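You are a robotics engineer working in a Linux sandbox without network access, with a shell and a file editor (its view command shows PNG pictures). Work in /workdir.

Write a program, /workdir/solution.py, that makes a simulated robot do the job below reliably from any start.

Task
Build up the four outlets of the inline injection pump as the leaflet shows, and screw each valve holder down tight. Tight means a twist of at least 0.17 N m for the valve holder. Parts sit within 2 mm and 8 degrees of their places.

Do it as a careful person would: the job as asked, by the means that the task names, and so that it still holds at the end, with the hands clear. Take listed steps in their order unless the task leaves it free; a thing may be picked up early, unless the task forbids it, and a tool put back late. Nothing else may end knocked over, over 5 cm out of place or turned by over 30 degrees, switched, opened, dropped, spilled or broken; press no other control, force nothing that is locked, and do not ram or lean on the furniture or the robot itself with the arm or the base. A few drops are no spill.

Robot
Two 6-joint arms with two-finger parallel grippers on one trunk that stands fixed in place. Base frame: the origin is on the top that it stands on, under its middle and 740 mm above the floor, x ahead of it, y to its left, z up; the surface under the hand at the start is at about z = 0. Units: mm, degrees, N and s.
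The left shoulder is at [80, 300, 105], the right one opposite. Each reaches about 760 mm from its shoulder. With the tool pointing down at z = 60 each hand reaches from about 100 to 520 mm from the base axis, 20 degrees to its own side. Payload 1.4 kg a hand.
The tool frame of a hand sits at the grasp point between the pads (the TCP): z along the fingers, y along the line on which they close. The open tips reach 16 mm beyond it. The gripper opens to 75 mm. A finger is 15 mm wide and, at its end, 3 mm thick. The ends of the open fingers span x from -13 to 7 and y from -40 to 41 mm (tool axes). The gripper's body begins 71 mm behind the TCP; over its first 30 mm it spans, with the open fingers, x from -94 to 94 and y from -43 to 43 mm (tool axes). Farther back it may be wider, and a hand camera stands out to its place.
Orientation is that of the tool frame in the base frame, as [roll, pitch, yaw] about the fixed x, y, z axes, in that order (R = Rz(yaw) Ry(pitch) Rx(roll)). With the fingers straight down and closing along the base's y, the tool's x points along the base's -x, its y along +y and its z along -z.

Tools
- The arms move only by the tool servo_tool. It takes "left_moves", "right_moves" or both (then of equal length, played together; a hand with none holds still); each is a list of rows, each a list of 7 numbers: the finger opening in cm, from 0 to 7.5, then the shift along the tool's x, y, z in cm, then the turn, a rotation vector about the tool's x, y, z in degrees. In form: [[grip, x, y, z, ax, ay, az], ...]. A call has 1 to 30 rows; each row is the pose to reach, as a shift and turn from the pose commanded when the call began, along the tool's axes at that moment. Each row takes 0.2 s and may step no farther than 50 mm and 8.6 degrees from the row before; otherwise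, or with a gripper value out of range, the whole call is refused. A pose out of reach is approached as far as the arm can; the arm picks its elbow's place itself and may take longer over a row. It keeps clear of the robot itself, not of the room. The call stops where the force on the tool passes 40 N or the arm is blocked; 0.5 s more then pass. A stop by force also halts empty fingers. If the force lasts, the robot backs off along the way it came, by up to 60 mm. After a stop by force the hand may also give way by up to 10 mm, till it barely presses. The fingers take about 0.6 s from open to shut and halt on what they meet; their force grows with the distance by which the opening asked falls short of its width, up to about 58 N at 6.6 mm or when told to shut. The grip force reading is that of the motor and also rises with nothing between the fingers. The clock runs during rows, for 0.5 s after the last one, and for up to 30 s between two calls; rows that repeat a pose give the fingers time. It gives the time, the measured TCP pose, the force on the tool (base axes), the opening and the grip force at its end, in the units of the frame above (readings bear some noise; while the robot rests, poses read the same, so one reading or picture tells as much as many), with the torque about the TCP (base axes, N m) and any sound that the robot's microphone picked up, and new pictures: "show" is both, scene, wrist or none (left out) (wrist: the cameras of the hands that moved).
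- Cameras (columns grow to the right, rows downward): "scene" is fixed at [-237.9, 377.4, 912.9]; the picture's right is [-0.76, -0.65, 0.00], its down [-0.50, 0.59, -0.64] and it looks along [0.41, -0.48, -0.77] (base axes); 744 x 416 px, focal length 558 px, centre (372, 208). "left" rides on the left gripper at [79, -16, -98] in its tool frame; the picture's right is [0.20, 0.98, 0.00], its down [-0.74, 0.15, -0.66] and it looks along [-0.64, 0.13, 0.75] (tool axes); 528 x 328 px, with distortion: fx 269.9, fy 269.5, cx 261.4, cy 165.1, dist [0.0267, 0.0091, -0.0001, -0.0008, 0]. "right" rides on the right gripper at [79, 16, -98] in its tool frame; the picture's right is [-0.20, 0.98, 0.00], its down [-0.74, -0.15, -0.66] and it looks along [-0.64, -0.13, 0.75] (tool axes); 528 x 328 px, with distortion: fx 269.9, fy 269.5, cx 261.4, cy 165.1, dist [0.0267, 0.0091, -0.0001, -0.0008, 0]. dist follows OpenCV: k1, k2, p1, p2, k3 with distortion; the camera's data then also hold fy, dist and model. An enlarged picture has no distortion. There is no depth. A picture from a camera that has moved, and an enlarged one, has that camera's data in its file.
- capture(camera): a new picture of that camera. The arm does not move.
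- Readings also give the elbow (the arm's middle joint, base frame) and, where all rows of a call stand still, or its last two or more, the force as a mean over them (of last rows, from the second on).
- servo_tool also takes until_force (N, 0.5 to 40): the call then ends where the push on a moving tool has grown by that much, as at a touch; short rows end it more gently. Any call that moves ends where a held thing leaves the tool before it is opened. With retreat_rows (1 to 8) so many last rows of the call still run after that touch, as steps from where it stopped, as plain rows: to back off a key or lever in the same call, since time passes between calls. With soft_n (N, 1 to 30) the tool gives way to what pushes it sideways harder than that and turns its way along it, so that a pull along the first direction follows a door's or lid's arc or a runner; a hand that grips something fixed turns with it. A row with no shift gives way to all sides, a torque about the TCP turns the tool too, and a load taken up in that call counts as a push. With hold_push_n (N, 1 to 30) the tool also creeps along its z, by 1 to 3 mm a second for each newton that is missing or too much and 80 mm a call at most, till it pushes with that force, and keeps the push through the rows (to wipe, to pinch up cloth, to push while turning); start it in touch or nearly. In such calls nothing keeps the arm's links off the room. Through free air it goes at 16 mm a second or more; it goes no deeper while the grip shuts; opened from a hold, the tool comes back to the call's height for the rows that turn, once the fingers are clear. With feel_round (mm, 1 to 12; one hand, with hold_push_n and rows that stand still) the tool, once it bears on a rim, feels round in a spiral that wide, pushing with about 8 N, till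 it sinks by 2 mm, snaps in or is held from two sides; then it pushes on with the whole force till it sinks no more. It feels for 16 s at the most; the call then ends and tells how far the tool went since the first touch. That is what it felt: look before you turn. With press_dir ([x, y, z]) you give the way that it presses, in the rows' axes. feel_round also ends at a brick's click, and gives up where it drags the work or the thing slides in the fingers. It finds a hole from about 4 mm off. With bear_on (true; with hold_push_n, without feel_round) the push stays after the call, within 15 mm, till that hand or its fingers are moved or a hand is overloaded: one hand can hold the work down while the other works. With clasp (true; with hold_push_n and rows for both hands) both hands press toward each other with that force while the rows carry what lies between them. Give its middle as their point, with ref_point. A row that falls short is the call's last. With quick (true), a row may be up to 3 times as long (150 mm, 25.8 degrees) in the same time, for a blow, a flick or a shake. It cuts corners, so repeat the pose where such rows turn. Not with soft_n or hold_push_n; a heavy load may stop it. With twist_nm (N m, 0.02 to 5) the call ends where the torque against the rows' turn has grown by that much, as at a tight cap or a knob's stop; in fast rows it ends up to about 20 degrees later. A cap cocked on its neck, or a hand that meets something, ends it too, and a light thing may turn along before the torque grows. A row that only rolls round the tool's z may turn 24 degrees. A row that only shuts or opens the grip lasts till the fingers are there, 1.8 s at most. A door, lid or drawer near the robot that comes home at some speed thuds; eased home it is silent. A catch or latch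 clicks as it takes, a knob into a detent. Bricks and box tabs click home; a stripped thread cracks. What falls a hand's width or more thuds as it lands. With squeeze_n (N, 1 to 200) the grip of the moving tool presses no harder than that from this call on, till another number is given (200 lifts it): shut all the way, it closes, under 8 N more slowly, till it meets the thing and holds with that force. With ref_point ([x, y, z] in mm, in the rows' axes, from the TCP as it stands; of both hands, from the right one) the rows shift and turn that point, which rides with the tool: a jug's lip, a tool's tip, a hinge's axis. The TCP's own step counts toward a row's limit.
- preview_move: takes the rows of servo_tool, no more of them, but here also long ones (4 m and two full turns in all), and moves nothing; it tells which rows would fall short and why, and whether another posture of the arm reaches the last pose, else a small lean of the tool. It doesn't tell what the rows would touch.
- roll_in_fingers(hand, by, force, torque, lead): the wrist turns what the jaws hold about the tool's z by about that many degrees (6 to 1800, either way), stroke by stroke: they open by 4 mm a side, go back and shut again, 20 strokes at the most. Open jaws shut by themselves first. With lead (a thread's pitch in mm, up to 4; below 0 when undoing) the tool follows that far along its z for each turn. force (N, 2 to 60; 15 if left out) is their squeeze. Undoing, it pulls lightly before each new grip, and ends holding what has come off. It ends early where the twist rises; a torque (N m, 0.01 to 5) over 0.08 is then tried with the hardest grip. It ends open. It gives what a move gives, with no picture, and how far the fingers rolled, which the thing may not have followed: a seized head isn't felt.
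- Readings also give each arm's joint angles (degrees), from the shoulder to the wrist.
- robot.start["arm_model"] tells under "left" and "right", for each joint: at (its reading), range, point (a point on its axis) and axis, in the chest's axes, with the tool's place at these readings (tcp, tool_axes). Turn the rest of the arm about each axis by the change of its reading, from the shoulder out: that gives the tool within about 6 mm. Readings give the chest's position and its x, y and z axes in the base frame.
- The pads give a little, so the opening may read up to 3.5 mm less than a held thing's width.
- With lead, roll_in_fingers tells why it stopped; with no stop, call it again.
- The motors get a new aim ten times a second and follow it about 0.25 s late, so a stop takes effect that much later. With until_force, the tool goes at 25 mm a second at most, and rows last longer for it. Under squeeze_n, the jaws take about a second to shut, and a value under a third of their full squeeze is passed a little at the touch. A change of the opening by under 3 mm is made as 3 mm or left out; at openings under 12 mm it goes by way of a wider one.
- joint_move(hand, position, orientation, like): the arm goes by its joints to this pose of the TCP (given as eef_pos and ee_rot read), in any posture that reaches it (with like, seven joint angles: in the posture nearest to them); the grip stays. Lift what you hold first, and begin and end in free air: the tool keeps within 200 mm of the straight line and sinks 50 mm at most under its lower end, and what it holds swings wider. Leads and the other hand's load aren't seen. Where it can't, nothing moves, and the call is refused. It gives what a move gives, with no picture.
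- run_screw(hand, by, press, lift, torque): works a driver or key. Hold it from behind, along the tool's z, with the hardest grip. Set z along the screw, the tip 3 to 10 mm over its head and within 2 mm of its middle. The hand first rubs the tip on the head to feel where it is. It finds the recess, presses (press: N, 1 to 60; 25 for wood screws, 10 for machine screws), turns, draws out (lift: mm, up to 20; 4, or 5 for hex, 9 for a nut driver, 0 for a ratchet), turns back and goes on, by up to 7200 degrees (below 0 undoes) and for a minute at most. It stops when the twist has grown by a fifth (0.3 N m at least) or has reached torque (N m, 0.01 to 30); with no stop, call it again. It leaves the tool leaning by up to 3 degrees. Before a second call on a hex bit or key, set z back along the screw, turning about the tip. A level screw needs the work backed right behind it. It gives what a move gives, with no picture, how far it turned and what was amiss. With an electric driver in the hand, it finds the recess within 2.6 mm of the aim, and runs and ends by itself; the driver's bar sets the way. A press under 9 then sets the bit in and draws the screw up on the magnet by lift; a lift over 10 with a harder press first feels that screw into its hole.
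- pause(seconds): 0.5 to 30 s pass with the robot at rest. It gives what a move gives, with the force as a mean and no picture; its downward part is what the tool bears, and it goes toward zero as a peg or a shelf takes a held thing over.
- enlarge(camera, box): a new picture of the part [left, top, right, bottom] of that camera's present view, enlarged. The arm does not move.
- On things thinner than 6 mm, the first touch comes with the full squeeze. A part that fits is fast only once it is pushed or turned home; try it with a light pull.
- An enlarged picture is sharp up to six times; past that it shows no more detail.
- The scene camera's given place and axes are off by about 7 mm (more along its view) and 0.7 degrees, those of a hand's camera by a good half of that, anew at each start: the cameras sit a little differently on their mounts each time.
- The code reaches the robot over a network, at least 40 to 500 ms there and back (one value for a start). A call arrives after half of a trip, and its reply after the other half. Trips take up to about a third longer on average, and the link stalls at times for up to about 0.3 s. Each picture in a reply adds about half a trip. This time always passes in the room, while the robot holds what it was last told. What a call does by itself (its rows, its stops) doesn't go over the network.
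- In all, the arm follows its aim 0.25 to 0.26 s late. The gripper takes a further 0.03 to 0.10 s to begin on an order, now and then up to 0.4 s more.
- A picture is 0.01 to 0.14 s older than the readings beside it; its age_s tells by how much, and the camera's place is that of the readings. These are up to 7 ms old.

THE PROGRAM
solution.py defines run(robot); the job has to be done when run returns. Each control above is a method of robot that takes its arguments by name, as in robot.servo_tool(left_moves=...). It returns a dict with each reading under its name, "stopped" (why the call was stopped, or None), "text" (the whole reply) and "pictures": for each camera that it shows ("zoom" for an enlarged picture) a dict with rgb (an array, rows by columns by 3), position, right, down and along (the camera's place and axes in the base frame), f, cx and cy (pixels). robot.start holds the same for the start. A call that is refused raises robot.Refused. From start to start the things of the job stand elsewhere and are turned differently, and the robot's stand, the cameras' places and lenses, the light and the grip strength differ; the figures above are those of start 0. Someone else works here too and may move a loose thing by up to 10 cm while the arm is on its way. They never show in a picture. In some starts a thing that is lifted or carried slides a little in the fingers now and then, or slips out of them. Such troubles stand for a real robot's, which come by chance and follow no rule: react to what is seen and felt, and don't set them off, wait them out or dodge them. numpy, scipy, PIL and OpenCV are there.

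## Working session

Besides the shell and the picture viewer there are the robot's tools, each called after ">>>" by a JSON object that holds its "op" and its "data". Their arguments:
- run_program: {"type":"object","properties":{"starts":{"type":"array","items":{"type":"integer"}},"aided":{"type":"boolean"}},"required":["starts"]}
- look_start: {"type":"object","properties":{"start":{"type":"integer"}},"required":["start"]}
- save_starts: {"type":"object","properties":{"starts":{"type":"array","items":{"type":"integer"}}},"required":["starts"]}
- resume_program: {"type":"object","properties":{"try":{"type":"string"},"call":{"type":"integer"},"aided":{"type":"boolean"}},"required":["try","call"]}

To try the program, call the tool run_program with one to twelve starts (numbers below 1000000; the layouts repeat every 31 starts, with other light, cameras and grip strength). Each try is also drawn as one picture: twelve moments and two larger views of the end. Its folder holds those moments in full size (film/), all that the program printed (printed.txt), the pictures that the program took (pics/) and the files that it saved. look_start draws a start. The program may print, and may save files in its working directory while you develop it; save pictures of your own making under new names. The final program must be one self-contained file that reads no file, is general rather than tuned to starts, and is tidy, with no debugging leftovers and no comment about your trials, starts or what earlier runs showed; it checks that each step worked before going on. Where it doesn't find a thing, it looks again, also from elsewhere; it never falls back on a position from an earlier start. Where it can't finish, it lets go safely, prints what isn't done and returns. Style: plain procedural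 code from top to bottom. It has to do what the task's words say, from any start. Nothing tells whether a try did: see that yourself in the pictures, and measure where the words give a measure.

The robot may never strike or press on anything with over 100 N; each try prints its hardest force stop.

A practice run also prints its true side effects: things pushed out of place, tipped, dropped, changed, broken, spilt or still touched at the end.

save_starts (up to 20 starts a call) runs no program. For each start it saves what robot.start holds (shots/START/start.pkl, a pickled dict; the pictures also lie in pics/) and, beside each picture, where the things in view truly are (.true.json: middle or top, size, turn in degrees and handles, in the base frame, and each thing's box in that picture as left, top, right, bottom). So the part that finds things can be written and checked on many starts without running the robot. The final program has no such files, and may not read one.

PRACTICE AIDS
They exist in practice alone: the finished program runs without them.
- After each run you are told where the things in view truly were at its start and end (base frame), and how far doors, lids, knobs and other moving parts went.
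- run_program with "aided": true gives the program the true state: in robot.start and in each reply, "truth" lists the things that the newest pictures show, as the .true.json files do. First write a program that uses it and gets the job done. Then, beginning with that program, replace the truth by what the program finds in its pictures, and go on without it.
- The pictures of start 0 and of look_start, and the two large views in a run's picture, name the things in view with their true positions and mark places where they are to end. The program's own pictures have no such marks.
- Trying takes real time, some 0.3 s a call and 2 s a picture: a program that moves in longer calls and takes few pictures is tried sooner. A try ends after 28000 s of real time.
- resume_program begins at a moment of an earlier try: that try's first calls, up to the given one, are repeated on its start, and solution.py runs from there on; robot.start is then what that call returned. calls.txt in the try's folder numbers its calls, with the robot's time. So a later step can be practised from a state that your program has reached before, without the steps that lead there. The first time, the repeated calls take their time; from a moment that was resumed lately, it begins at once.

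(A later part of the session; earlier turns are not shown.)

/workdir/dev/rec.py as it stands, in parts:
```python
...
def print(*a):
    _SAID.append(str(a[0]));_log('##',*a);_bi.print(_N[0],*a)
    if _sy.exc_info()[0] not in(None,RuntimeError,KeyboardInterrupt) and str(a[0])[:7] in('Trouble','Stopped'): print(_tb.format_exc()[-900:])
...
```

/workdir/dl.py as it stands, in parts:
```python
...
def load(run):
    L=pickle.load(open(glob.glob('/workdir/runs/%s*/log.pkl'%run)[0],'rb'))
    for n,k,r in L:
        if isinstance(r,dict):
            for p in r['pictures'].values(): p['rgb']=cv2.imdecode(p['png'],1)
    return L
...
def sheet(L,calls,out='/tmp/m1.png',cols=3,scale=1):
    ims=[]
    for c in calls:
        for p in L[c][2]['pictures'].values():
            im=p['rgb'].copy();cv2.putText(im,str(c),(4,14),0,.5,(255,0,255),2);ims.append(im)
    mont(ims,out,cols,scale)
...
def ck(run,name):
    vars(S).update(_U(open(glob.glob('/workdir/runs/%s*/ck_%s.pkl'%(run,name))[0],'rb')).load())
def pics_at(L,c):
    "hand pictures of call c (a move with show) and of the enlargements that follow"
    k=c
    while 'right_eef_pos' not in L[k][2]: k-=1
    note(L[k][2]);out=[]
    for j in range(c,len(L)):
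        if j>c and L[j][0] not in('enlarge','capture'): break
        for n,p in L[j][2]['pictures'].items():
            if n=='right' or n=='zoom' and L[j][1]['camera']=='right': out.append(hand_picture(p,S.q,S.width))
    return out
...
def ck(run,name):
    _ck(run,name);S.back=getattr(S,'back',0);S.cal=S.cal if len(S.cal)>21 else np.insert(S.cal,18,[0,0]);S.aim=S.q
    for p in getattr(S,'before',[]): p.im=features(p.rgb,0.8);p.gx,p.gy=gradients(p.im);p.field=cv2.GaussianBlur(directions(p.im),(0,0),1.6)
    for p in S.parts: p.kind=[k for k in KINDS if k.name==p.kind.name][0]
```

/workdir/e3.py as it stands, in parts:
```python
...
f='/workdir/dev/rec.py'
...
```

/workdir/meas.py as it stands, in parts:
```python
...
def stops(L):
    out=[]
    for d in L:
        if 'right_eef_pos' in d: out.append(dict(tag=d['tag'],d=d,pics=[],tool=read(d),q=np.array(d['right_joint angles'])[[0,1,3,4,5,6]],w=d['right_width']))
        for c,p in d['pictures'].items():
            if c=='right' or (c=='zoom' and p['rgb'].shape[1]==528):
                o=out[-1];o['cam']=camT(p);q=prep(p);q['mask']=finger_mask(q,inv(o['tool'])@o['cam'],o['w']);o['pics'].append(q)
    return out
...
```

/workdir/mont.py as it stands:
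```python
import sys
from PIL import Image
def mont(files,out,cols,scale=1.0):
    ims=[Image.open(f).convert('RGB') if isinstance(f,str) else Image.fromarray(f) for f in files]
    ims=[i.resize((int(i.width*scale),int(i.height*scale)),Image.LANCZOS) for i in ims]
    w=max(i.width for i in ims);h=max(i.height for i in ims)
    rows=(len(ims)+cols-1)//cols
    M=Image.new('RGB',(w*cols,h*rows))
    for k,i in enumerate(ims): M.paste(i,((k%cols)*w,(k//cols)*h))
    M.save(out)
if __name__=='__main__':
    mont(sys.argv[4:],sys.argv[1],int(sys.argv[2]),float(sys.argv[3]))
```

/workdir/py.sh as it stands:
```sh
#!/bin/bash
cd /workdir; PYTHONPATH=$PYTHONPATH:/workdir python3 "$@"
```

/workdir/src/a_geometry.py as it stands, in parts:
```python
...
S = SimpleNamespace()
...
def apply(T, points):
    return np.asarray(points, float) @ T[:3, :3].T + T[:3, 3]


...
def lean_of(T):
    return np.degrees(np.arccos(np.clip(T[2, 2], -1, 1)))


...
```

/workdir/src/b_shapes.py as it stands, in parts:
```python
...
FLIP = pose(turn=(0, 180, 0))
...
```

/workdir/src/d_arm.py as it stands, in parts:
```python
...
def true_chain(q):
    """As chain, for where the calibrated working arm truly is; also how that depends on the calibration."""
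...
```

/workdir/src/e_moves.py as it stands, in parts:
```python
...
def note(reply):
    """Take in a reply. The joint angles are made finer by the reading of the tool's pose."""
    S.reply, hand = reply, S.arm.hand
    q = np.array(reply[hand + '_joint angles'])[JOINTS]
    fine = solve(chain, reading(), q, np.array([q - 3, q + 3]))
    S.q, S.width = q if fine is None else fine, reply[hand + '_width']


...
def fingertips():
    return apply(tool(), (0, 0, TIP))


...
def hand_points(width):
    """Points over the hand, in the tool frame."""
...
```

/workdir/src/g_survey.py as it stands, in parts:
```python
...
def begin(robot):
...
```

```bash
cd /workdir && awk '$1>=530 && $1<=1110' runs/038_start6/detail.txt | grep -v " ck$" | cut -c1-170 | head -120
```

```text
 530    [stopped: stopped in row 7 (right hand): the held thing left the tool; the commanded pose is now the measured one]
 530    [sound] ['heard: thud']
 530 ## Trouble: a valve spring has slipped out of the fingers.
 530 RECOVER [ 292. -382.  168.]
 569   looked again 14 of 14
 569   examine [ 350. -435.    8.]
 576     identify valve spring (359.0 -434.0 5.5 lean 90 head -175) 0.46 cpu 1.1
 576 ## examined [ 350. -435.    8.] ('valve spring', '(359.0 -434.0 5.5 lean 90 head -175)', None)
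 576   searched 14 cpu 3.1 missing []
 576 PLAN valve spring bore 2 (332.8 -370.2 12.2 lean 0 head -98) ('tilt', 0, 'yaw', 110, 11.5) cpu 0.3
 579     watch [ 0.   0.  -0.   0.1  0.  -0. ] 0.91 198 err [ -0.5  -0.7 -50.1   0.   -0.2   0.3]
 583     watch [ 0.   0.  -0.  -0.   0.  -0.1] 0.89 198 err [-0.7  0.1  0.1 -0.1  0.1 -0.1]
 585     watch [ 0.1 -0.1 -0.   0.1 -0.1 -0.1] 0.83 92 err [-0.7  0.   0.3 -0.2  0.  -0.3]
 586   taken [-0.7 -0.   0.3 -0.2 -0.1 -0.4] 10.1
 593     foot [-0.1  0.6 12.2] held [-0.1 -0.   0.1  0.1  0.3  0. ] 0.7 [-0.6, -0.1, 0.5] 10.1
 595     foot [-0.1  0.6  6.5] held [-0.1 -0.1 -0.1  0.3  0.4  0. ] 0.69 [-0.3, 0.3, -0.1] 10.1
 602     sits [ 0.4  0.4  1.1  0.9 -1.2 -0. ] 0.76 196
 602   SITS valve spring 2 clock 1057.5
 602 PLAN valve spring bore 1 (377.3 -376.6 12.3 lean 0 head -98) ('tilt', 0, 'yaw', 40, 11.5) cpu 0.6
 605     watch [-0.  -0.1  0.   0.1  0.1 -0. ] 0.91 196 err [  0.8  -0.6 -50.1   0.3  -0.1   0.3]
 609     watch [ 0.  -0.   0.   0.1  0.  -0. ] 0.82 198 err [-0.8  0.7  0.2 -0.1  0.1  0.1]
 613     watch [ 0.  -0.   0.   0.1  0.  -0. ] 0.83 196 err [ 0.2  0.3  0.3  0.  -0.1 -0.1]
 615     watch [-0.3 -0.2 -0.   0.1 -0.  -0.2] 0.72 104 err [ 0.4  0.2  0.1 -0.  -0.2 -0.1]
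 616   taken [ 0.3 -0.2  0.1  0.   0.2 -0.4] 10.8
 622     foot [ 0.3 -0.7 11. ] held [ 0.  -0.  -0.1  0.1  0.7 -0. ] 0.68 [-1.0, -0.3, -1.0] 10.8
 624     foot [ 0.2 -0.8  7.2] held [-0.  -0.  -0.1  0.1  0.8 -0. ] 0.72 [0.3, -0.5, 0.8] 10.8
 630     sits [-0.5  0.8  2.4  0.7  0.2  0. ] 0.74 196
 630   SITS valve spring 1 clock 1099.2
 630 PLAN valve spring bore 0 (359.1 -434.0 5.5 lean 90 head -175) None cpu 1.3
 722 PLAN valve spring bore - (359.1 -434.0 5.5 lean 90 head -175) ('tilt', 85, 'yaw', 0, 11.5) cpu 23.2
 726     watch [-0.  -0.2 -0.4  0.  -0.   2. ] 0.82 76 err [  4.5  -0.6 -70.1   0.   -0.    0.1]
 731     watch [0. 0. 0. 0. 0. 0.] 0.0 0 err [ 1.   1.5 -0.5 -0.   0.4  0.5]
 734     watch [0. 0. 0. 0. 0. 0.] 0.0 0 err [ 1.1  0.6 -0.3 -0.1  0.   0.7]
 737     watch [0. 0. 0. 0. 0. 0.] 0.0 0 err [ 0.6  1.5 -0.8 -0.   0.2  0.3]
 740     watch [0. 0. 0. 0. 0. 0.] 0.0 0 err [ 1.   1.3 -0.5 -0.2  0.4  0.4]
 742     watch [0. 0. 0. 0. 0. 0.] 0.0 0 err [ 1.1  1.  -0.2 -0.3  0.2  0.6]
 743   taken [ 0.4 -0.1  1.1 -0.6 -0.2 -0.3] 10.5
 743 ## set aside valve spring 85
 857    [stopped: stopped in row 24 (right hand): the held thing left the tool; the commanded pose is now the measured one]
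 857 ## Trouble: a valve spring has slipped out of the fingers.
 857 RECOVER [152. -82.  37.]
 859   examine [152. -82.   5.]
 866     identify valve spring (151.5 -90.9 6.3 lean 90 head -119) 0.53 cpu 0.7
 866 ## examined [152. -82.   5.] ('valve spring', '(151.5 -90.9 6.3 lean 90 head -119)', None)
 872 PLAN valve spring bore 0 (151.5 -90.9 6.3 lean 90 head -119) ('tilt', 55, 'yaw', 0, 11.5) cpu 0.7
 875     watch [-0.1 -0.4  0.8  0.  -0.   1.1] 0.66 216 err [ 40.4  -0.4 -54.3  -1.   -9.7  -0.1]
 876    [stopped: stopped in row 8 (right hand): the arm was blocked (forearm on something outside); the commanded pose is now the measured one]
 876 ## Trouble: the arm has been stopped on its way.
 876 RECOVER [ 143. -106.   46.]
 916   looked again 14 of 14
 916   searched 14 cpu 0.0 missing []
 927 PLAN valve spring bore 0 (151.2 -91.2 7.2 lean 90 head -118) ('tilt', 55, 'yaw', 10, 11.5) cpu 0.8
 930     watch [-0.3 -0.2 -0.6  0.1 -0.   0.3] 0.62 178 err [ 38.2 -11.7 -51.   -2.1 -10.7  -0.1]
 935     watch [-1.6 -0.4 -0.7 -0.1  0.  -2. ] 0.59 130 err [ 9.2 -4.6 -6.6  1.8  1.3  1. ]
 936    [stopped: stopped in row 5 (right hand): the force on the tool passed its limit at 44 N (the readings are from after the stop); the commanded pose is now the meas
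 936 ## Trouble: the arm has been stopped on its way.
 936 RECOVER [ 147. -106.   27.]
 976   looked again 14 of 14
 976   searched 14 cpu 0.0 missing []
 980 PLAN valve spring bore 0 (149.6 -91.9 5.8 lean 90 head -120) None cpu 0.5
 994 PLAN valve spring bore - (149.6 -91.9 5.8 lean 90 head -120) ('tilt', 63, 'yaw', 0, 11.5) cpu 3.2
 997     watch [-0.2  0.3 -0.6  0.1 -0.   1.5] 0.63 216 err [ 30.   -0.2 -59.4  -0.2  -1.2   0.1]
1002     watch [-1.  -0.4 -1.2 -0.1  0.  -0.1] 0.46 212 err [ 4.4 -0.5 -4.5 -0.   0.6  0.2]
1008     watch [-1.4 -0.2  1.5 -0.   0.   0.1] 0.65 196 err [ 1.9 -1.1 -2.8  0.7  0.1  0.2]
1012     watch [ 0.1 -0.2  0.6 -0.   0.  -0.8] 0.69 212 err [ 1.1 -1.1 -1.6  0.5  0.2  0.6]
1014     watch [-0.1 -1.2  0.4  0.  -0.   1.8] 0.69 156 err [ 0.9 -1.9 -1.1  1.9  0.  -0.2]
1015   taken [ 1.  -0.5 -0.8 -0.8 -0.1  1.6] 10.1
1019     HOLD CHANGED [  1.3   0.3   1.4   0.7 -10.   -0. ] [-0.6  0.3  0.5 -0.3  0.1  0. ] 0.49
1023     foot [-0.7  1.7  7.7] held [-0.9  0.1 -0.  -0.1 -0.6  0. ] 0.45 [0.9, 1.5, 0.2] 10.1
1030     HOLD CHANGED [-1.1  0.2 -0.1 -0.1 -1.5  0. ] [-1.4  0.3 -0.1 -0.1 -1.5  0. ] 0.55
1030     foot [-1.4 -2.6  9. ] held [-1.4  0.3 -0.1 -0.1 -1.5  0. ] 0.55 [1.1, -1.3, -0.6] 10.1
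1032     foot [0.1 1.5 6.7] held [-0.2  0.1  0.1  0.   0.8  0. ] 0.49 [0.4, -1.4, 1.6] 10.1
1038     sits [-0.2  0.3 -0.9  1.6  0.2 -0. ] 0.13 170
1038   NOT SITTING valve spring 0 clock 1536.5
1038   examine [ 275. -464.  126.]
1045     identify valve spring (300.8 -473.6 132.1 lean 90 head 177) 0.51 cpu 0.9
1045 ## examined [ 275. -464.  126.] ('valve spring', '(300.8 -473.6 132.1 lean 90 head 177)', None)
1045 ## Trouble: a valve spring does not sit in bore 1.
1045 RECOVER [ 333. -491.  194.]
1048 PLAN valve spring bore 0 (300.8 -473.6 132.1 lean 90 head 177) ('tilt', -55, 'yaw', -180, 11.5) cpu 2.5
1051     watch [-0.5  0.2 -0.   0.   0.2  1.8] 0.74 188 err [ -8.9  -0.2 -14.5  -0.    0.5   0.2]
1055     watch [ 0.3 -0.1 -0.1  0.   0.2 -0.5] 0.73 178 err [ 0.1  0.7  0.5 -0.1 -0.   0. ]
1057     watch [ 1.7  0.1 -0.5  0.   0.1  0. ] 0.52 74 err [-0.   0.8  0.2 -0.5 -0.5 -0.3]
1058   taken [-0.5 -0.1 -1.4 -0.6  0.5  0.2] 10.1
1065     foot [-0.4 -0.  11.5] held [-0.3 -0.3 -0.1  0.3 -1.1  0. ] 0.79 [-0.3, -0.3, 0.0] 10.1
1067     foot [ 0.  -0.7  6.1] held [-0.3 -0.3 -0.1  0.2 -0.9  0. ] 0.85 [0.1, 0.2, 0.2] 10.1
1074     sits [-0.3  0.7  1.3  0.8  0.  -0. ] 0.75 194
1074   SITS valve spring 0 clock 1595.4
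1077     sits [ 0.3  0.3  1.   0.3 -1.1 -0. ] 0.76 194
1077   SITS valve spring 3 clock 1599.7
1084 PLAN valve holder bore 3 (125.2 -481.6 1.3 lean 0 head 31) ('tilt', 16, 'yaw', -60, 22) cpu 2.2
1087     watch [ 0.6 -0.6 -1.  -0.1 -0.2 -0.3] 0.8 468 err [-12.9   0.5 -44.3   0.1   0.   -0.1]
1091     watch [ 0.2  0.2  0.1 -0.   0.1 -0. ] 0.86 466 err [-0.2  0.2  0.5 -0.  -0.  -0.1]
1093     watch [-0.3  0.1  0.1 -0.  -0.1  0.1] 0.82 372 err [ 0.1 -0.4  0.4 -0.  -0.  -0. ]
1094   taken [-0.3 -0.1  0.6 -0.  -0.   0. ] 21.7
1102     foot [ 0.8 -0.  25. ] held [-0.  -0.  -0.  -0.   0.1  0. ] 0.82 [-0.1, -1.4, 0.9] 21.7
1104     foot [-0.4 -0.7 17.8] held [-0.   0.   0.   0.   0.1  0. ] 0.81 [1.6, -2.2, -0.7] 21.7
1108     foot [0.4 0.  7. ] held [-0.1  0.   0.   0.   0.1  0. ] 0.81 [0.4, -0.2, -0.9] 21.7
1110     foot [-0.1 -0.1 -0.7] held [-0.   0.  -0.1 -0.1 -0.2  0.1] 0.82 [1.5, -2.0, 1.4] 21.7
```

```bash
cd /workdir && cat > t43.py <<'E'
from dl import *
L=load('038_start14')
sheet(L,[421,422,423,831,832,838,839,911,912],'/tmp/m1.png',3)
for c in (420,421,423,424): print(c,L[c][0],L[c][2].get('right_width'),L[c][2].get('right_force'),L[c][2]['text'][:0])
L=load('038_start6')
sheet(L,[725,726,730,731,874,875,929,930,934,935,996,1011],'/tmp/m2.png',3)
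E
./py.sh t43.py
```

```text
420 servo_tool 30.8 [-0.6, -0.2, -0.3] 
421 capture None None 
423 servo_tool 16.7 [0.0, 0.2, -0.2] 
424 servo_tool 24.7 [-0.5, 0.8, -0.4] 
```

View /tmp/m1.png

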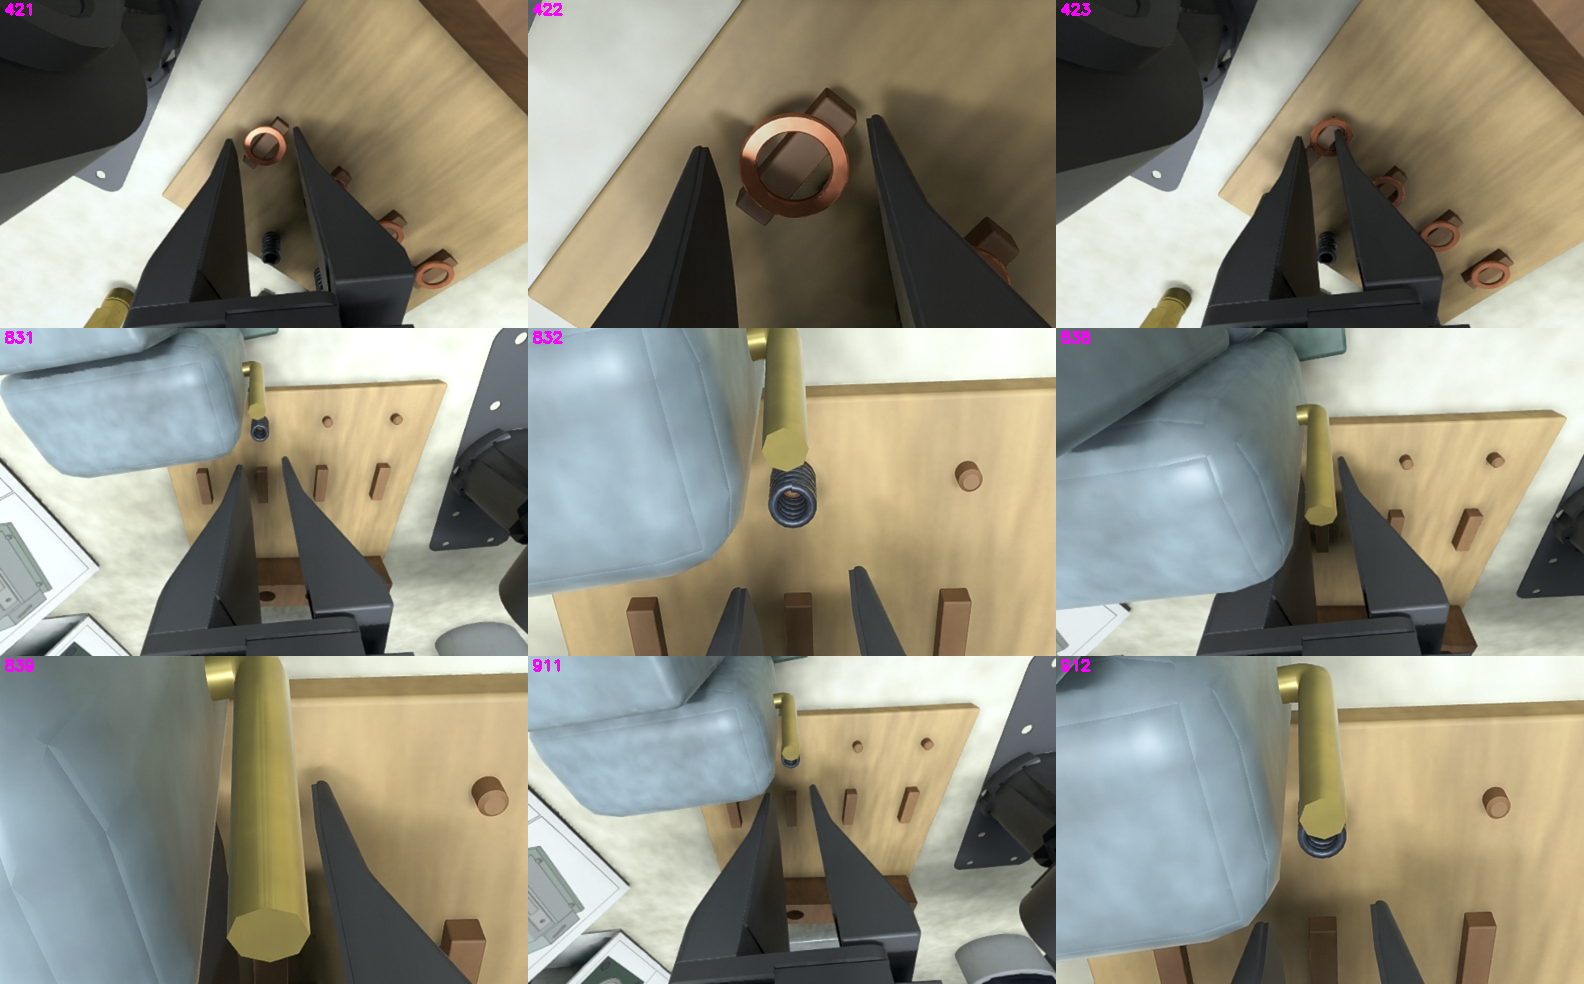

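View /tmp/m2.png

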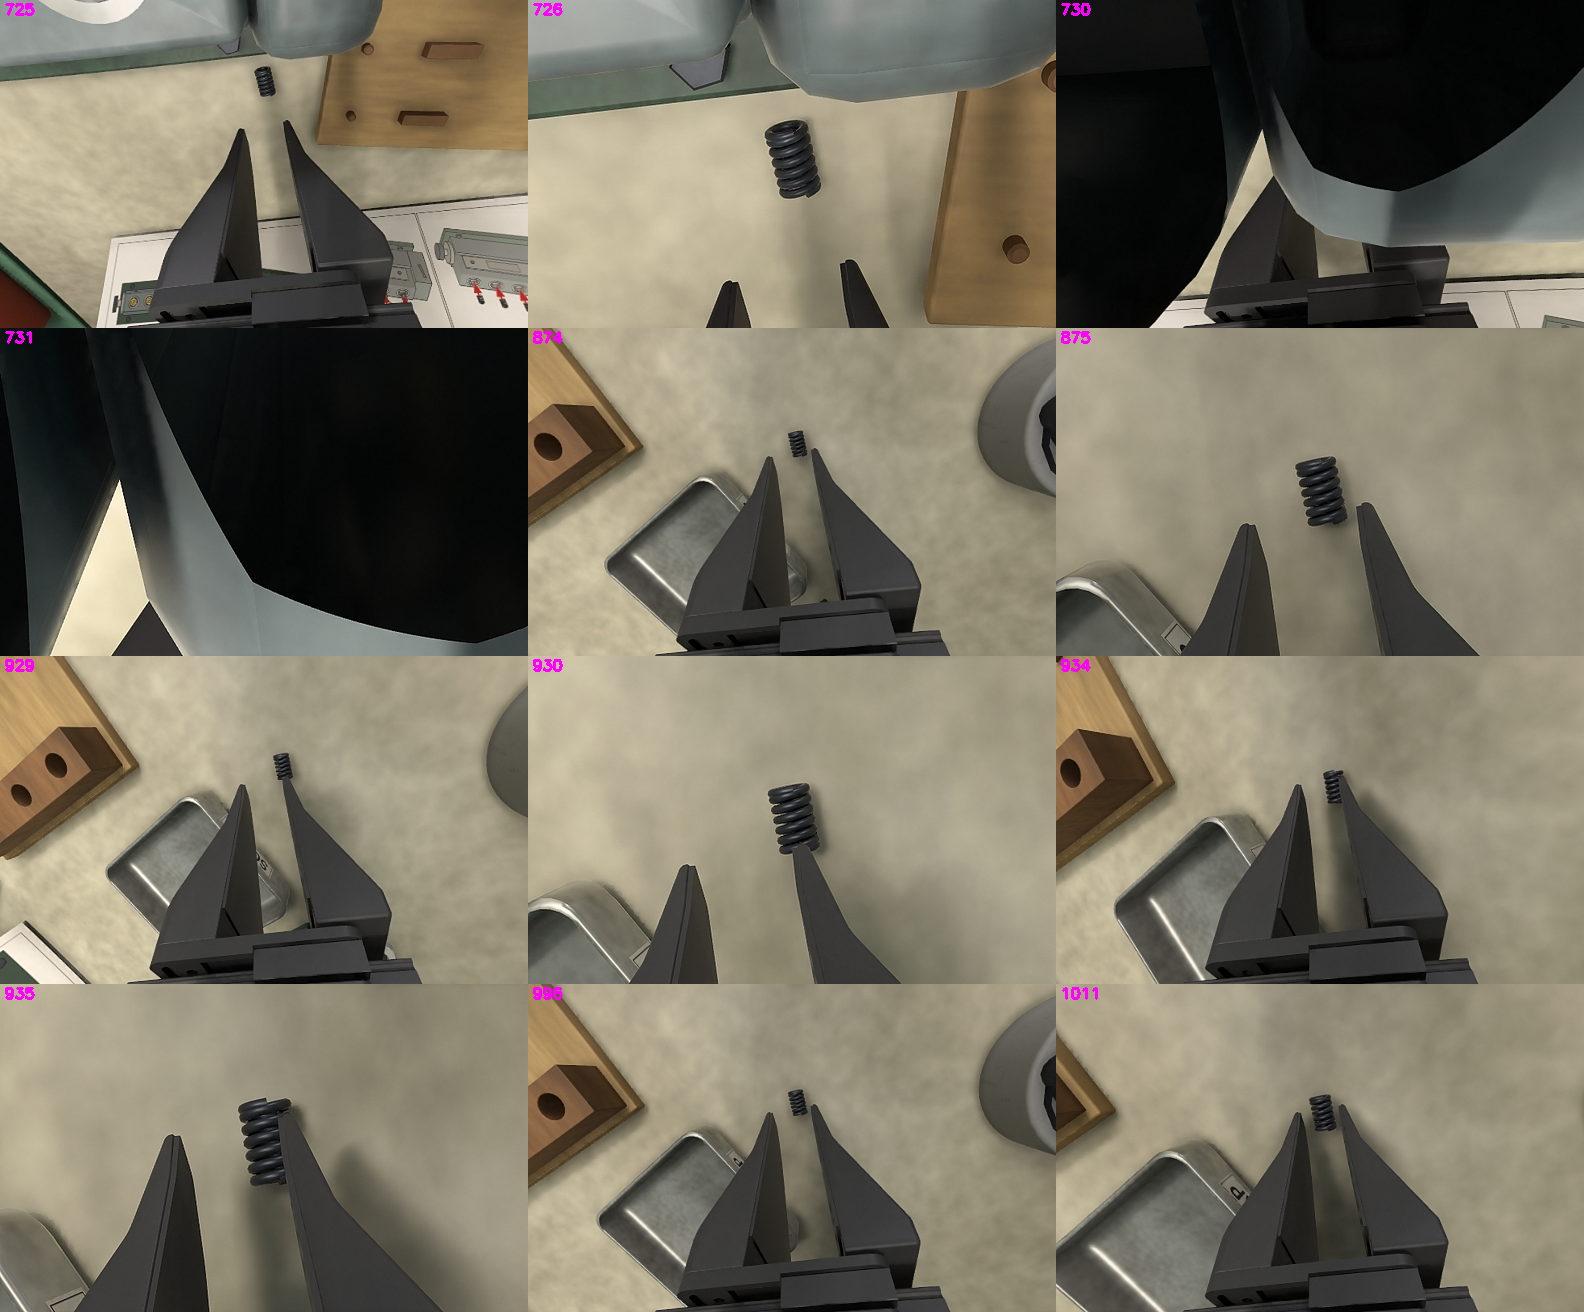

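```bash
cd /workdir && cat > t44.py <<'E'
from dl import *
L=load('038_start14')
for c in (419,420,423,424): print(c,L[c][2]['right_eef_pos'],L[c][2]['right_ee_rot'],L[c][2]['right_joint angles'],L[c][2]['text'][:250].replace('\n','|'))
print(L[423][1])
L=load('038_start6')
begin(SimpleNamespace(start=L[0][2]));ck('038_start6','876')
for c in (876,933,936,1001,1013):
    while 'right_eef_pos' not in L[c][2]: c-=1
    note(L[c][2]);T,p=true_chain(S.q)[:2]
    P=apply(T,hand_points(20));b=P[hand_points(20)[:,2]<-30]
    print(c,S.q.round(),fingertips().round(),'lean',round(lean_of(T@FLIP)),'joints',p[2:].round().tolist(),'low body',b[np.argsort(b[:,2])[:4]].round().tolist(),L[c][2]['right_force'])
cl=cv2.morphologyEx((S.taken & ~S.bare).astype('u1'), cv2.MORPH_OPEN, np.ones((3, 3)))
ims=[]
for r,c in (('038_start6','876'),('038_start0',None),('038_start11',None),('038_start14',None),('038_start4',None),('038_start15',None)):
    if not c: c=sorted(int(f.split('_')[-1][:-4]) for f in glob.glob('runs/%s/ck_[0-9]*.pkl'%r))[0]
    ck(r,c)
    cl=cv2.morphologyEx((S.taken & ~S.bare).astype('u1'), cv2.MORPH_OPEN, np.ones((3, 3)))
    im=np.dstack([cl*255,S.bare*200,(S.taken&~S.bare)*255]).astype('u1')
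    ims.append(cv2.resize(im[::-1],None,fx=2,fy=2,interpolation=0))
mont(ims,'/tmp/m1.png',6,1)
E
./py.sh t44.py; ls runs/038_start6/film | head -20
```

```text
419 [151.1, -315.2, 40.8] [177.7, -13.3, 135.3] [-28.1, -16.6, 0.0, 142.1, 66.7, 84.0, 16.3] clock: 667.9|left_eef_pos: [397.8, 297.5, 129.7]|left_ee_rot: [-179.7, 0.1, -179.7]|left_force: [-0.4, -0.8, -0.2]|left_moment: [-0.01, -0.02, 0.01]|left_width: 75.0|left_grip_force: 0.2|left_joint angles: [0.2, 24.8, 0.0, 73.2, 81.9, 89.7, 0.5]|left
420 [152.5, -315.1, 35.4] [177.3, -13.4, 135.3] [-28.2, -15.8, 0.0, 142.8, 65.0, 83.7, 16.1] clock: 669.8|left_eef_pos: [397.8, 297.5, 129.7]|left_ee_rot: [-179.7, 0.1, -179.7]|left_force: [0.3, -0.7, 0.2]|left_moment: [-0.01, -0.02, -0.01]|left_width: 75.0|left_grip_force: 0.1|left_joint angles: [0.2, 24.8, 0.0, 73.2, 81.9, 89.7, 0.5]|left_
423 [152.5, -315.0, 35.5] [177.3, -13.4, 135.3] [-28.2, -15.8, 0.0, 142.8, 65.0, 83.6, 16.1] clock: 671.9|left_eef_pos: [397.8, 297.5, 129.7]|left_ee_rot: [-179.7, 0.1, -179.7]|left_force: [0.4, 0.1, 1.1]|left_mean force: [0.08, 0.3, -0.05]|left_moment: [-0.01, 0.0, 0.0]|left_width: 75.0|left_grip_force: 0.2|left_joint angles: [0.2, 24.8, 0.
424 [152.5, -315.0, 35.5] [177.3, -13.4, 135.3] [-28.2, -15.8, 0.0, 142.8, 65.0, 83.6, 16.1] clock: 673.2|left_eef_pos: [397.8, 297.5, 129.7]|left_ee_rot: [-179.7, 0.1, -179.7]|left_force: [-0.2, 0.4, -0.6]|left_mean force: [0.11, -0.1, -0.08]|left_moment: [0.03, 0.04, 0.02]|left_width: 75.0|left_grip_force: 0.0|left_joint angles: [0.2, 24.8
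{'right_moves': [[1.5, 0.0, 0.0, 0.0, -4.0110770613940973e-16, 6.280078639307326e-16, 1.2328311224428628e-15], [1.5, 0.0, 0.0, 0.0, -4.0110770613940973e-16, 6.280078639307326e-16, 1.2328311224428628e-15], [1.5, 0.0, 0.0, 0.0, -4.0110770613940973e-16, 6.280078639307326e-16, 1.2328311224428628e-15]], 'squeeze_n': 35, 'show': 'wrist'}
876 [66. 31. 95. 87. 86.  4.] [ 143. -106.   46.] lean 35 joints [[125.0, -156.0, 330.0], [220.0, 55.0, 231.0], [215.0, 45.0, 147.0], [192.0, -2.0, 142.0]] low body [[233.0, -19.0, 52.0], [210.0, -6.0, 52.0], [193.0, 4.0, 52.0], [170.0, 16.0, 53.0]] [0.1, -1.4, 1.3]
933 [70. 37. 95. 84. 94. 13.] [ 149. -103.   17.] lean 38 joints [[122.0, -131.0, 315.0], [199.0, 77.0, 195.0], [194.0, 63.0, 112.0], [178.0, 13.0, 109.0]] low body [[173.0, 20.0, 13.0], [196.0, 8.0, 19.0], [168.0, 13.0, 19.0], [171.0, 28.0, 20.0]] [-4.0, 5.1, 31.2]
936 [69. 36. 95. 86. 93. 14.] [ 147. -107.   27.] lean 38 joints [[122.0, -136.0, 318.0], [201.0, 74.0, 202.0], [195.0, 59.0, 120.0], [179.0, 9.0, 117.0]] low body [[173.0, 16.0, 22.0], [196.0, 3.0, 27.0], [168.0, 9.0, 27.0], [172.0, 23.0, 29.0]] [-1.6, 3.9, 12.3]
1000 [ 66.  29. 103.  74.  86.   4.] [ 148. -100.    9.] lean 27 joints [[120.0, -165.0, 336.0], [210.0, 39.0, 217.0], [210.0, 39.0, 133.0], [188.0, -8.0, 120.0]] low body [[236.0, -14.0, 31.0], [201.0, -57.0, 31.0], [187.0, -49.0, 31.0], [213.0, -1.0, 31.0]] [-1.6, -3.6, 3.4]
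1013 [ 67.  29. 103.  73.  88.   5.] [ 148. -100.    5.] lean 27 joints [[118.0, -163.0, 335.0], [205.0, 40.0, 214.0], [206.0, 40.0, 130.0], [184.0, -7.0, 117.0]] low body [[154.0, -31.0, 27.0], [171.0, 21.0, 27.0], [168.0, -39.0, 27.0], [194.0, 9.0, 28.0]] [0.4, 0.3, 20.7]
00_0s.png
01_68s.png
02_132s.png
03_227s.png
04_365s.png
05_570s.png
06_876s.png
07_1093s.png
08_1349s.png
09_1661s.png
10_2045s.png
11_2426s.png
```

View /tmp/m1.png

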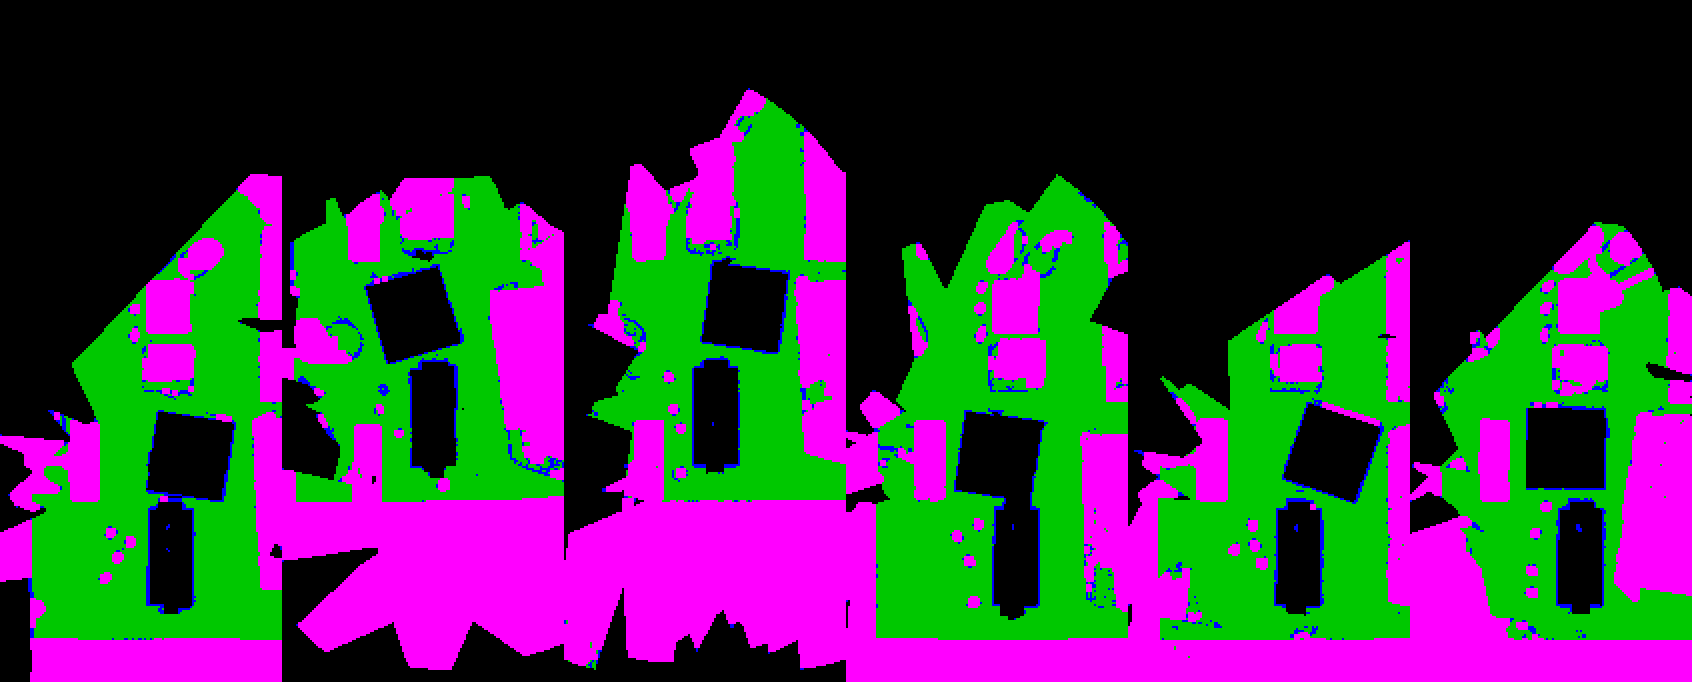

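View /workdir/runs/038_start11/film.png

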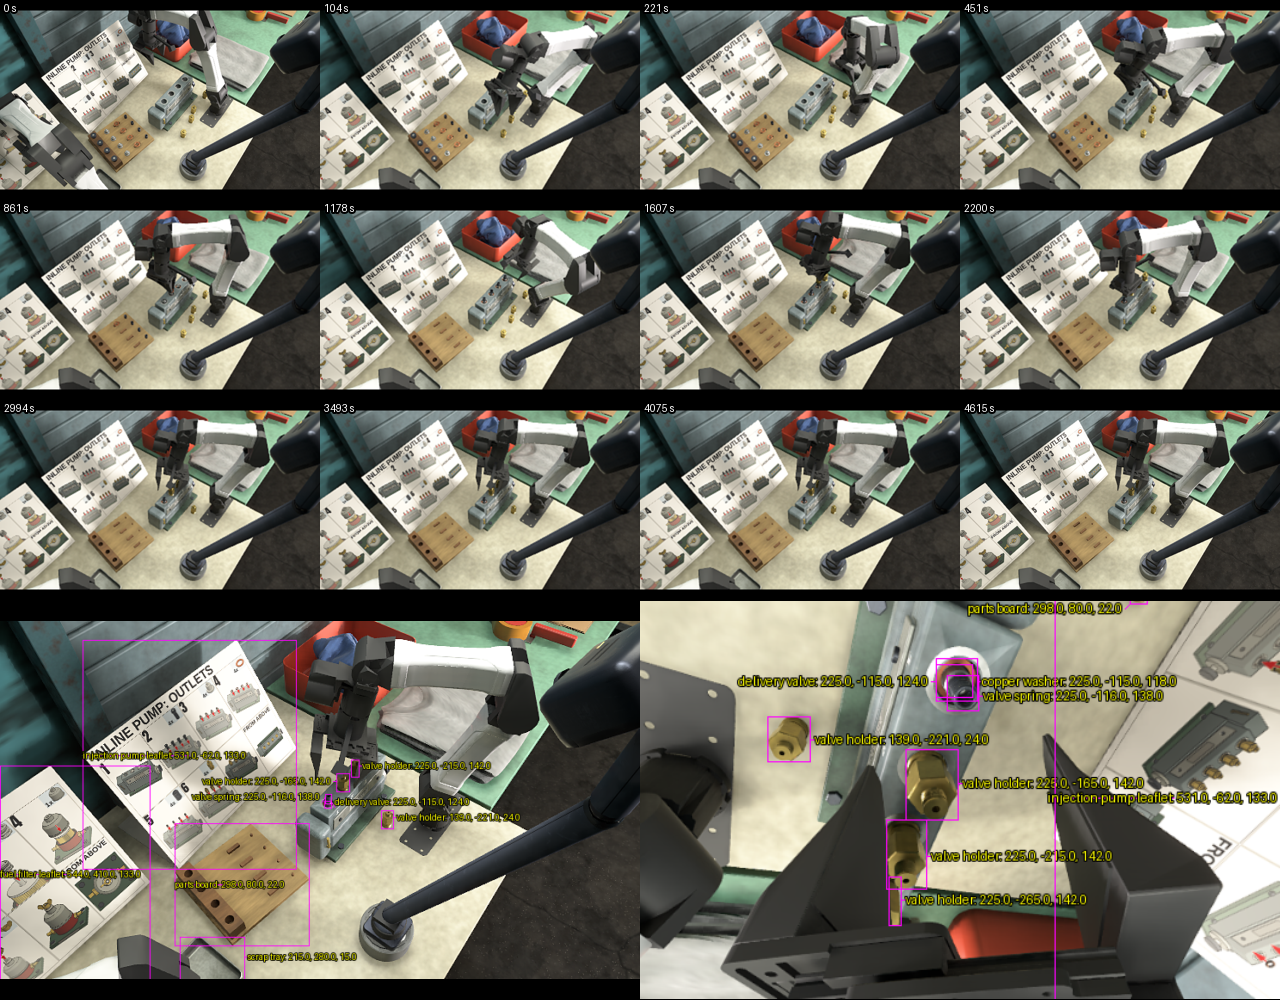

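```bash
cd /workdir && grep "PLAN valve holder\|set aside\|TIGHT" runs/038_start11/detail.txt | head -24 | cut -c1-150; echo;  grep "PLAN valve holder\|set aside\|TIGHT" runs/038_start0/detail.txt | head -24 | cut -c1-150; echo; awk '$1>=1090 && $1<=1620' runs/038_start4/detail.txt | grep -v " ck$\|turn\|  holder" | cut -c1-170 | tail -42; ls runs/038_start6/pics | head; ls shots 2>/dev/null | head -20
```

```text
 646 PLAN valve holder bore 3 (138.9 -329.0 0.8 lean 1 head 31) None cpu 3.8
 799 PLAN valve holder bore 3 (139.7 -219.9 0.3 lean 0 head -5) None cpu 11.0
 978 PLAN valve holder bore 3 (119.8 -173.1 -0.1 lean 0 head 8) ('tilt', 16, 'yaw', 0, 22) cpu 11.4
1116   TIGHT 3 1516.5
1142 PLAN valve holder bore 2 (139.0 -328.9 0.8 lean 1 head 31) None cpu 5.2
1294 PLAN valve holder bore 2 (139.8 -219.8 0.3 lean 0 head -5) None cpu 11.1
1304 PLAN valve holder bore 2 (105.8 -92.5 0.1 lean 0 head 29) ('tilt', 16, 'yaw', 0, 22) cpu 2.5
1392   TIGHT 2 1795.5
1422 PLAN valve holder bore 1 (139.0 -328.8 0.8 lean 1 head 31) None cpu 5.2
1749 PLAN valve holder bore 1 (139.8 -219.7 0.3 lean 0 head -5) None cpu 25.6
1821 PLAN valve holder bore - (139.0 -328.8 0.8 lean 1 head 31) ('tilt', -42, 'yaw', -70, 12) cpu 11.3
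1833 ## set aside valve holder -42
2179 PLAN valve holder bore 1 (139.8 -219.7 0.3 lean 0 head -5) None cpu 25.1
2179 PLAN valve holder bore 1 (338.2 -314.8 -0.3 lean 0 head 38) ('tilt', 12, 'yaw', 0, 22) cpu 1.6
2271   TIGHT 1 2319.4
2602 PLAN valve holder bore 0 (139.8 -219.8 0.3 lean 0 head -5) None cpu 26.5
2929 PLAN valve holder bore - (139.8 -219.8 0.3 lean 0 head -5) None cpu 25.2
3267 PLAN valve holder bore 0 (138.2 -220.2 -0.2 lean 0 head -3) None cpu 24.7
3593 PLAN valve holder bore - (138.2 -220.2 -0.2 lean 0 head -3) None cpu 24.9
3931 PLAN valve holder bore 0 (138.2 -220.2 -0.1 lean 0 head -4) None cpu 23.2
4257 PLAN valve holder bore - (138.2 -220.2 -0.1 lean 0 head -4) None cpu 21.4
4598 PLAN valve holder bore 0 (138.3 -220.3 0.7 lean 0 head 55) None cpu 21.2
4927 PLAN valve holder bore - (138.3 -220.3 0.7 lean 0 head 55) None cpu 25.5
5264 PLAN valve holder bore 0 (138.2 -220.3 -0.3 lean 0 head -4) None cpu 28.2

 810 PLAN valve holder bore 3 (135.7 -230.0 1.3 lean 1 head -1) None cpu 16.2
 859 PLAN valve holder bore 3 (86.1 -169.4 1.7 lean 0 head 29) ('tilt', 12, 'yaw', 0, 22) cpu 4.6
 946   TIGHT 3 1250.1
1164 PLAN valve holder bore 2 (135.8 -230.0 1.3 lean 1 head -1) None cpu 17.2
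1175 PLAN valve holder bore 2 (99.9 -120.9 1.4 lean 0 head 32) ('tilt', 16, 'yaw', 0, 22) cpu 2.2
1268   TIGHT 2 1511.2
1515 PLAN valve holder bore 1 (135.9 -229.9 1.3 lean 1 head -1) None cpu 18.6
1530 PLAN valve holder bore 1 (247.0 -353.4 0.4 lean 0 head 26) ('tilt', 8, 'yaw', -120, 22) cpu 5.2
1608   TIGHT 1 1756.6
1855 PLAN valve holder bore 0 (135.8 -229.9 1.3 lean 1 head -1) None cpu 18.2
2101 PLAN valve holder bore - (135.8 -229.9 1.3 lean 1 head -1) ('tilt', -48, 'yaw', 90, 12) cpu 18.2
2112 ## set aside valve holder -48
2200 PLAN valve holder bore 0 (-0.5 -111.4 0.7 lean 0 head 0) ('tilt', 30, 'yaw', 60, 22) cpu 3.3
2288   TIGHT 0 2133.5

1206 PLAN valve holder bore - (124.1 -486.6 12.6 lean 90 head -13) ('tilt', -100, 'yaw', 150, 22) cpu 24.2
1209     watch [-0.5 -0.  -1.5  0.   0.2 -0.2] 0.65 458 err [  9.8  -1.1 -61.8  -0.2  -0.3   0.3]
1213     watch [ 0.6  0.3  0.3 -0.  -0.   0. ] 0.79 486 err [ 0.4 -0.3 -0.2  0.1 -0.1 -0. ]
1215     watch [-0.2  0.3  0.1 -0.  -0.  -0.1] 0.78 384 err [-0.6  0.6  0.2  0.  -0.1  0.2]
1216   taken [ 0.4 -0.2  0.2  0.   0.2 -0.1] 24.8
1216 ## set aside valve holder -100
1553   examine [155. -80.  13.]
1560     identify valve holder (147.4 -56.0 12.6 lean 90 head -72) 0.44 cpu 2.8
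1560 ## examined [155. -80.  13.] ('valve holder', '(147.4 -56.0 12.6 lean 90 head -72)', None)
1564     sits [-1.   0.2  0.7  1.5  0.8  0. ] 0.66 196
1564   SITS valve spring 0 clock 2280.7
1570 PLAN valve holder bore 0 (147.4 -56.0 12.6 lean 90 head -72) ('tilt', 55, 'yaw', -5, 22) cpu 1.5
1573     watch [ 0.5  0.4 -0.8 -0.  -0.1 -3. ] 0.45 414 err [ 34.7  10.3 -50.    0.1  -0.2  -0.2]
1577     watch [ 0.1  0.   0.1  0.1 -0.1  0.2] 0.55 394 err [ 0.5  0.5  0.2 -0.1  0.1 -0.1]
1579     watch [ 0.  -0.2 -0.5 -0.   0.  -0. ] 0.52 330 err [ 0.   0.7  0.4 -0.2 -0.1  0.1]
1580   taken [ 0.2 -0.2  0.4 -0.2  0.1 -0.1] 24.4
1587     foot [ 0.5 -0.4 24.1] held [ 0.1  0.3 -0.1  0.   0.6  1.8] 0.43 [-0.4, -1.2, 0.5] 24.4
1589     foot [-0.1 -1.2 18.5] held [ 0.3  0.1 -0.   0.1  0.3  0.7] 0.48 [0.1, -0.6, -0.2] 24.4
1593     foot [-0.8 -0.1  5.7] held [ 0.2  0.1 -0.1 -0.   0.5  1.2] 0.41 [0.1, -1.2, -0.2] 24.4
1596     foot [ 0.5 -0.2  5.9] held [ 0.1  0.1 -0.1 -0.1  0.6  0.7] 0.41 [-0.1, -0.4, 0.2] 24.4
1598     foot [ 0.2 -0.7  0.1] held [ 0.1  0.3 -0.1  0.   0.6  1.7] 0.41 [-0.4, -0.5, -0.1] 24.4
1605 ## Trouble: a place is out of reach.
1605 RECOVER [ 277. -465.  147.]
000_left.json
000_left.png
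000_right.json
000_right.png
000_scene.json
000_scene.png
001_zoom.json
001_zoom.png
002_zoom.json
002_zoom.png
0
1
10
11
12
13
14
15
2
3
4
5
6
7
8
9
```

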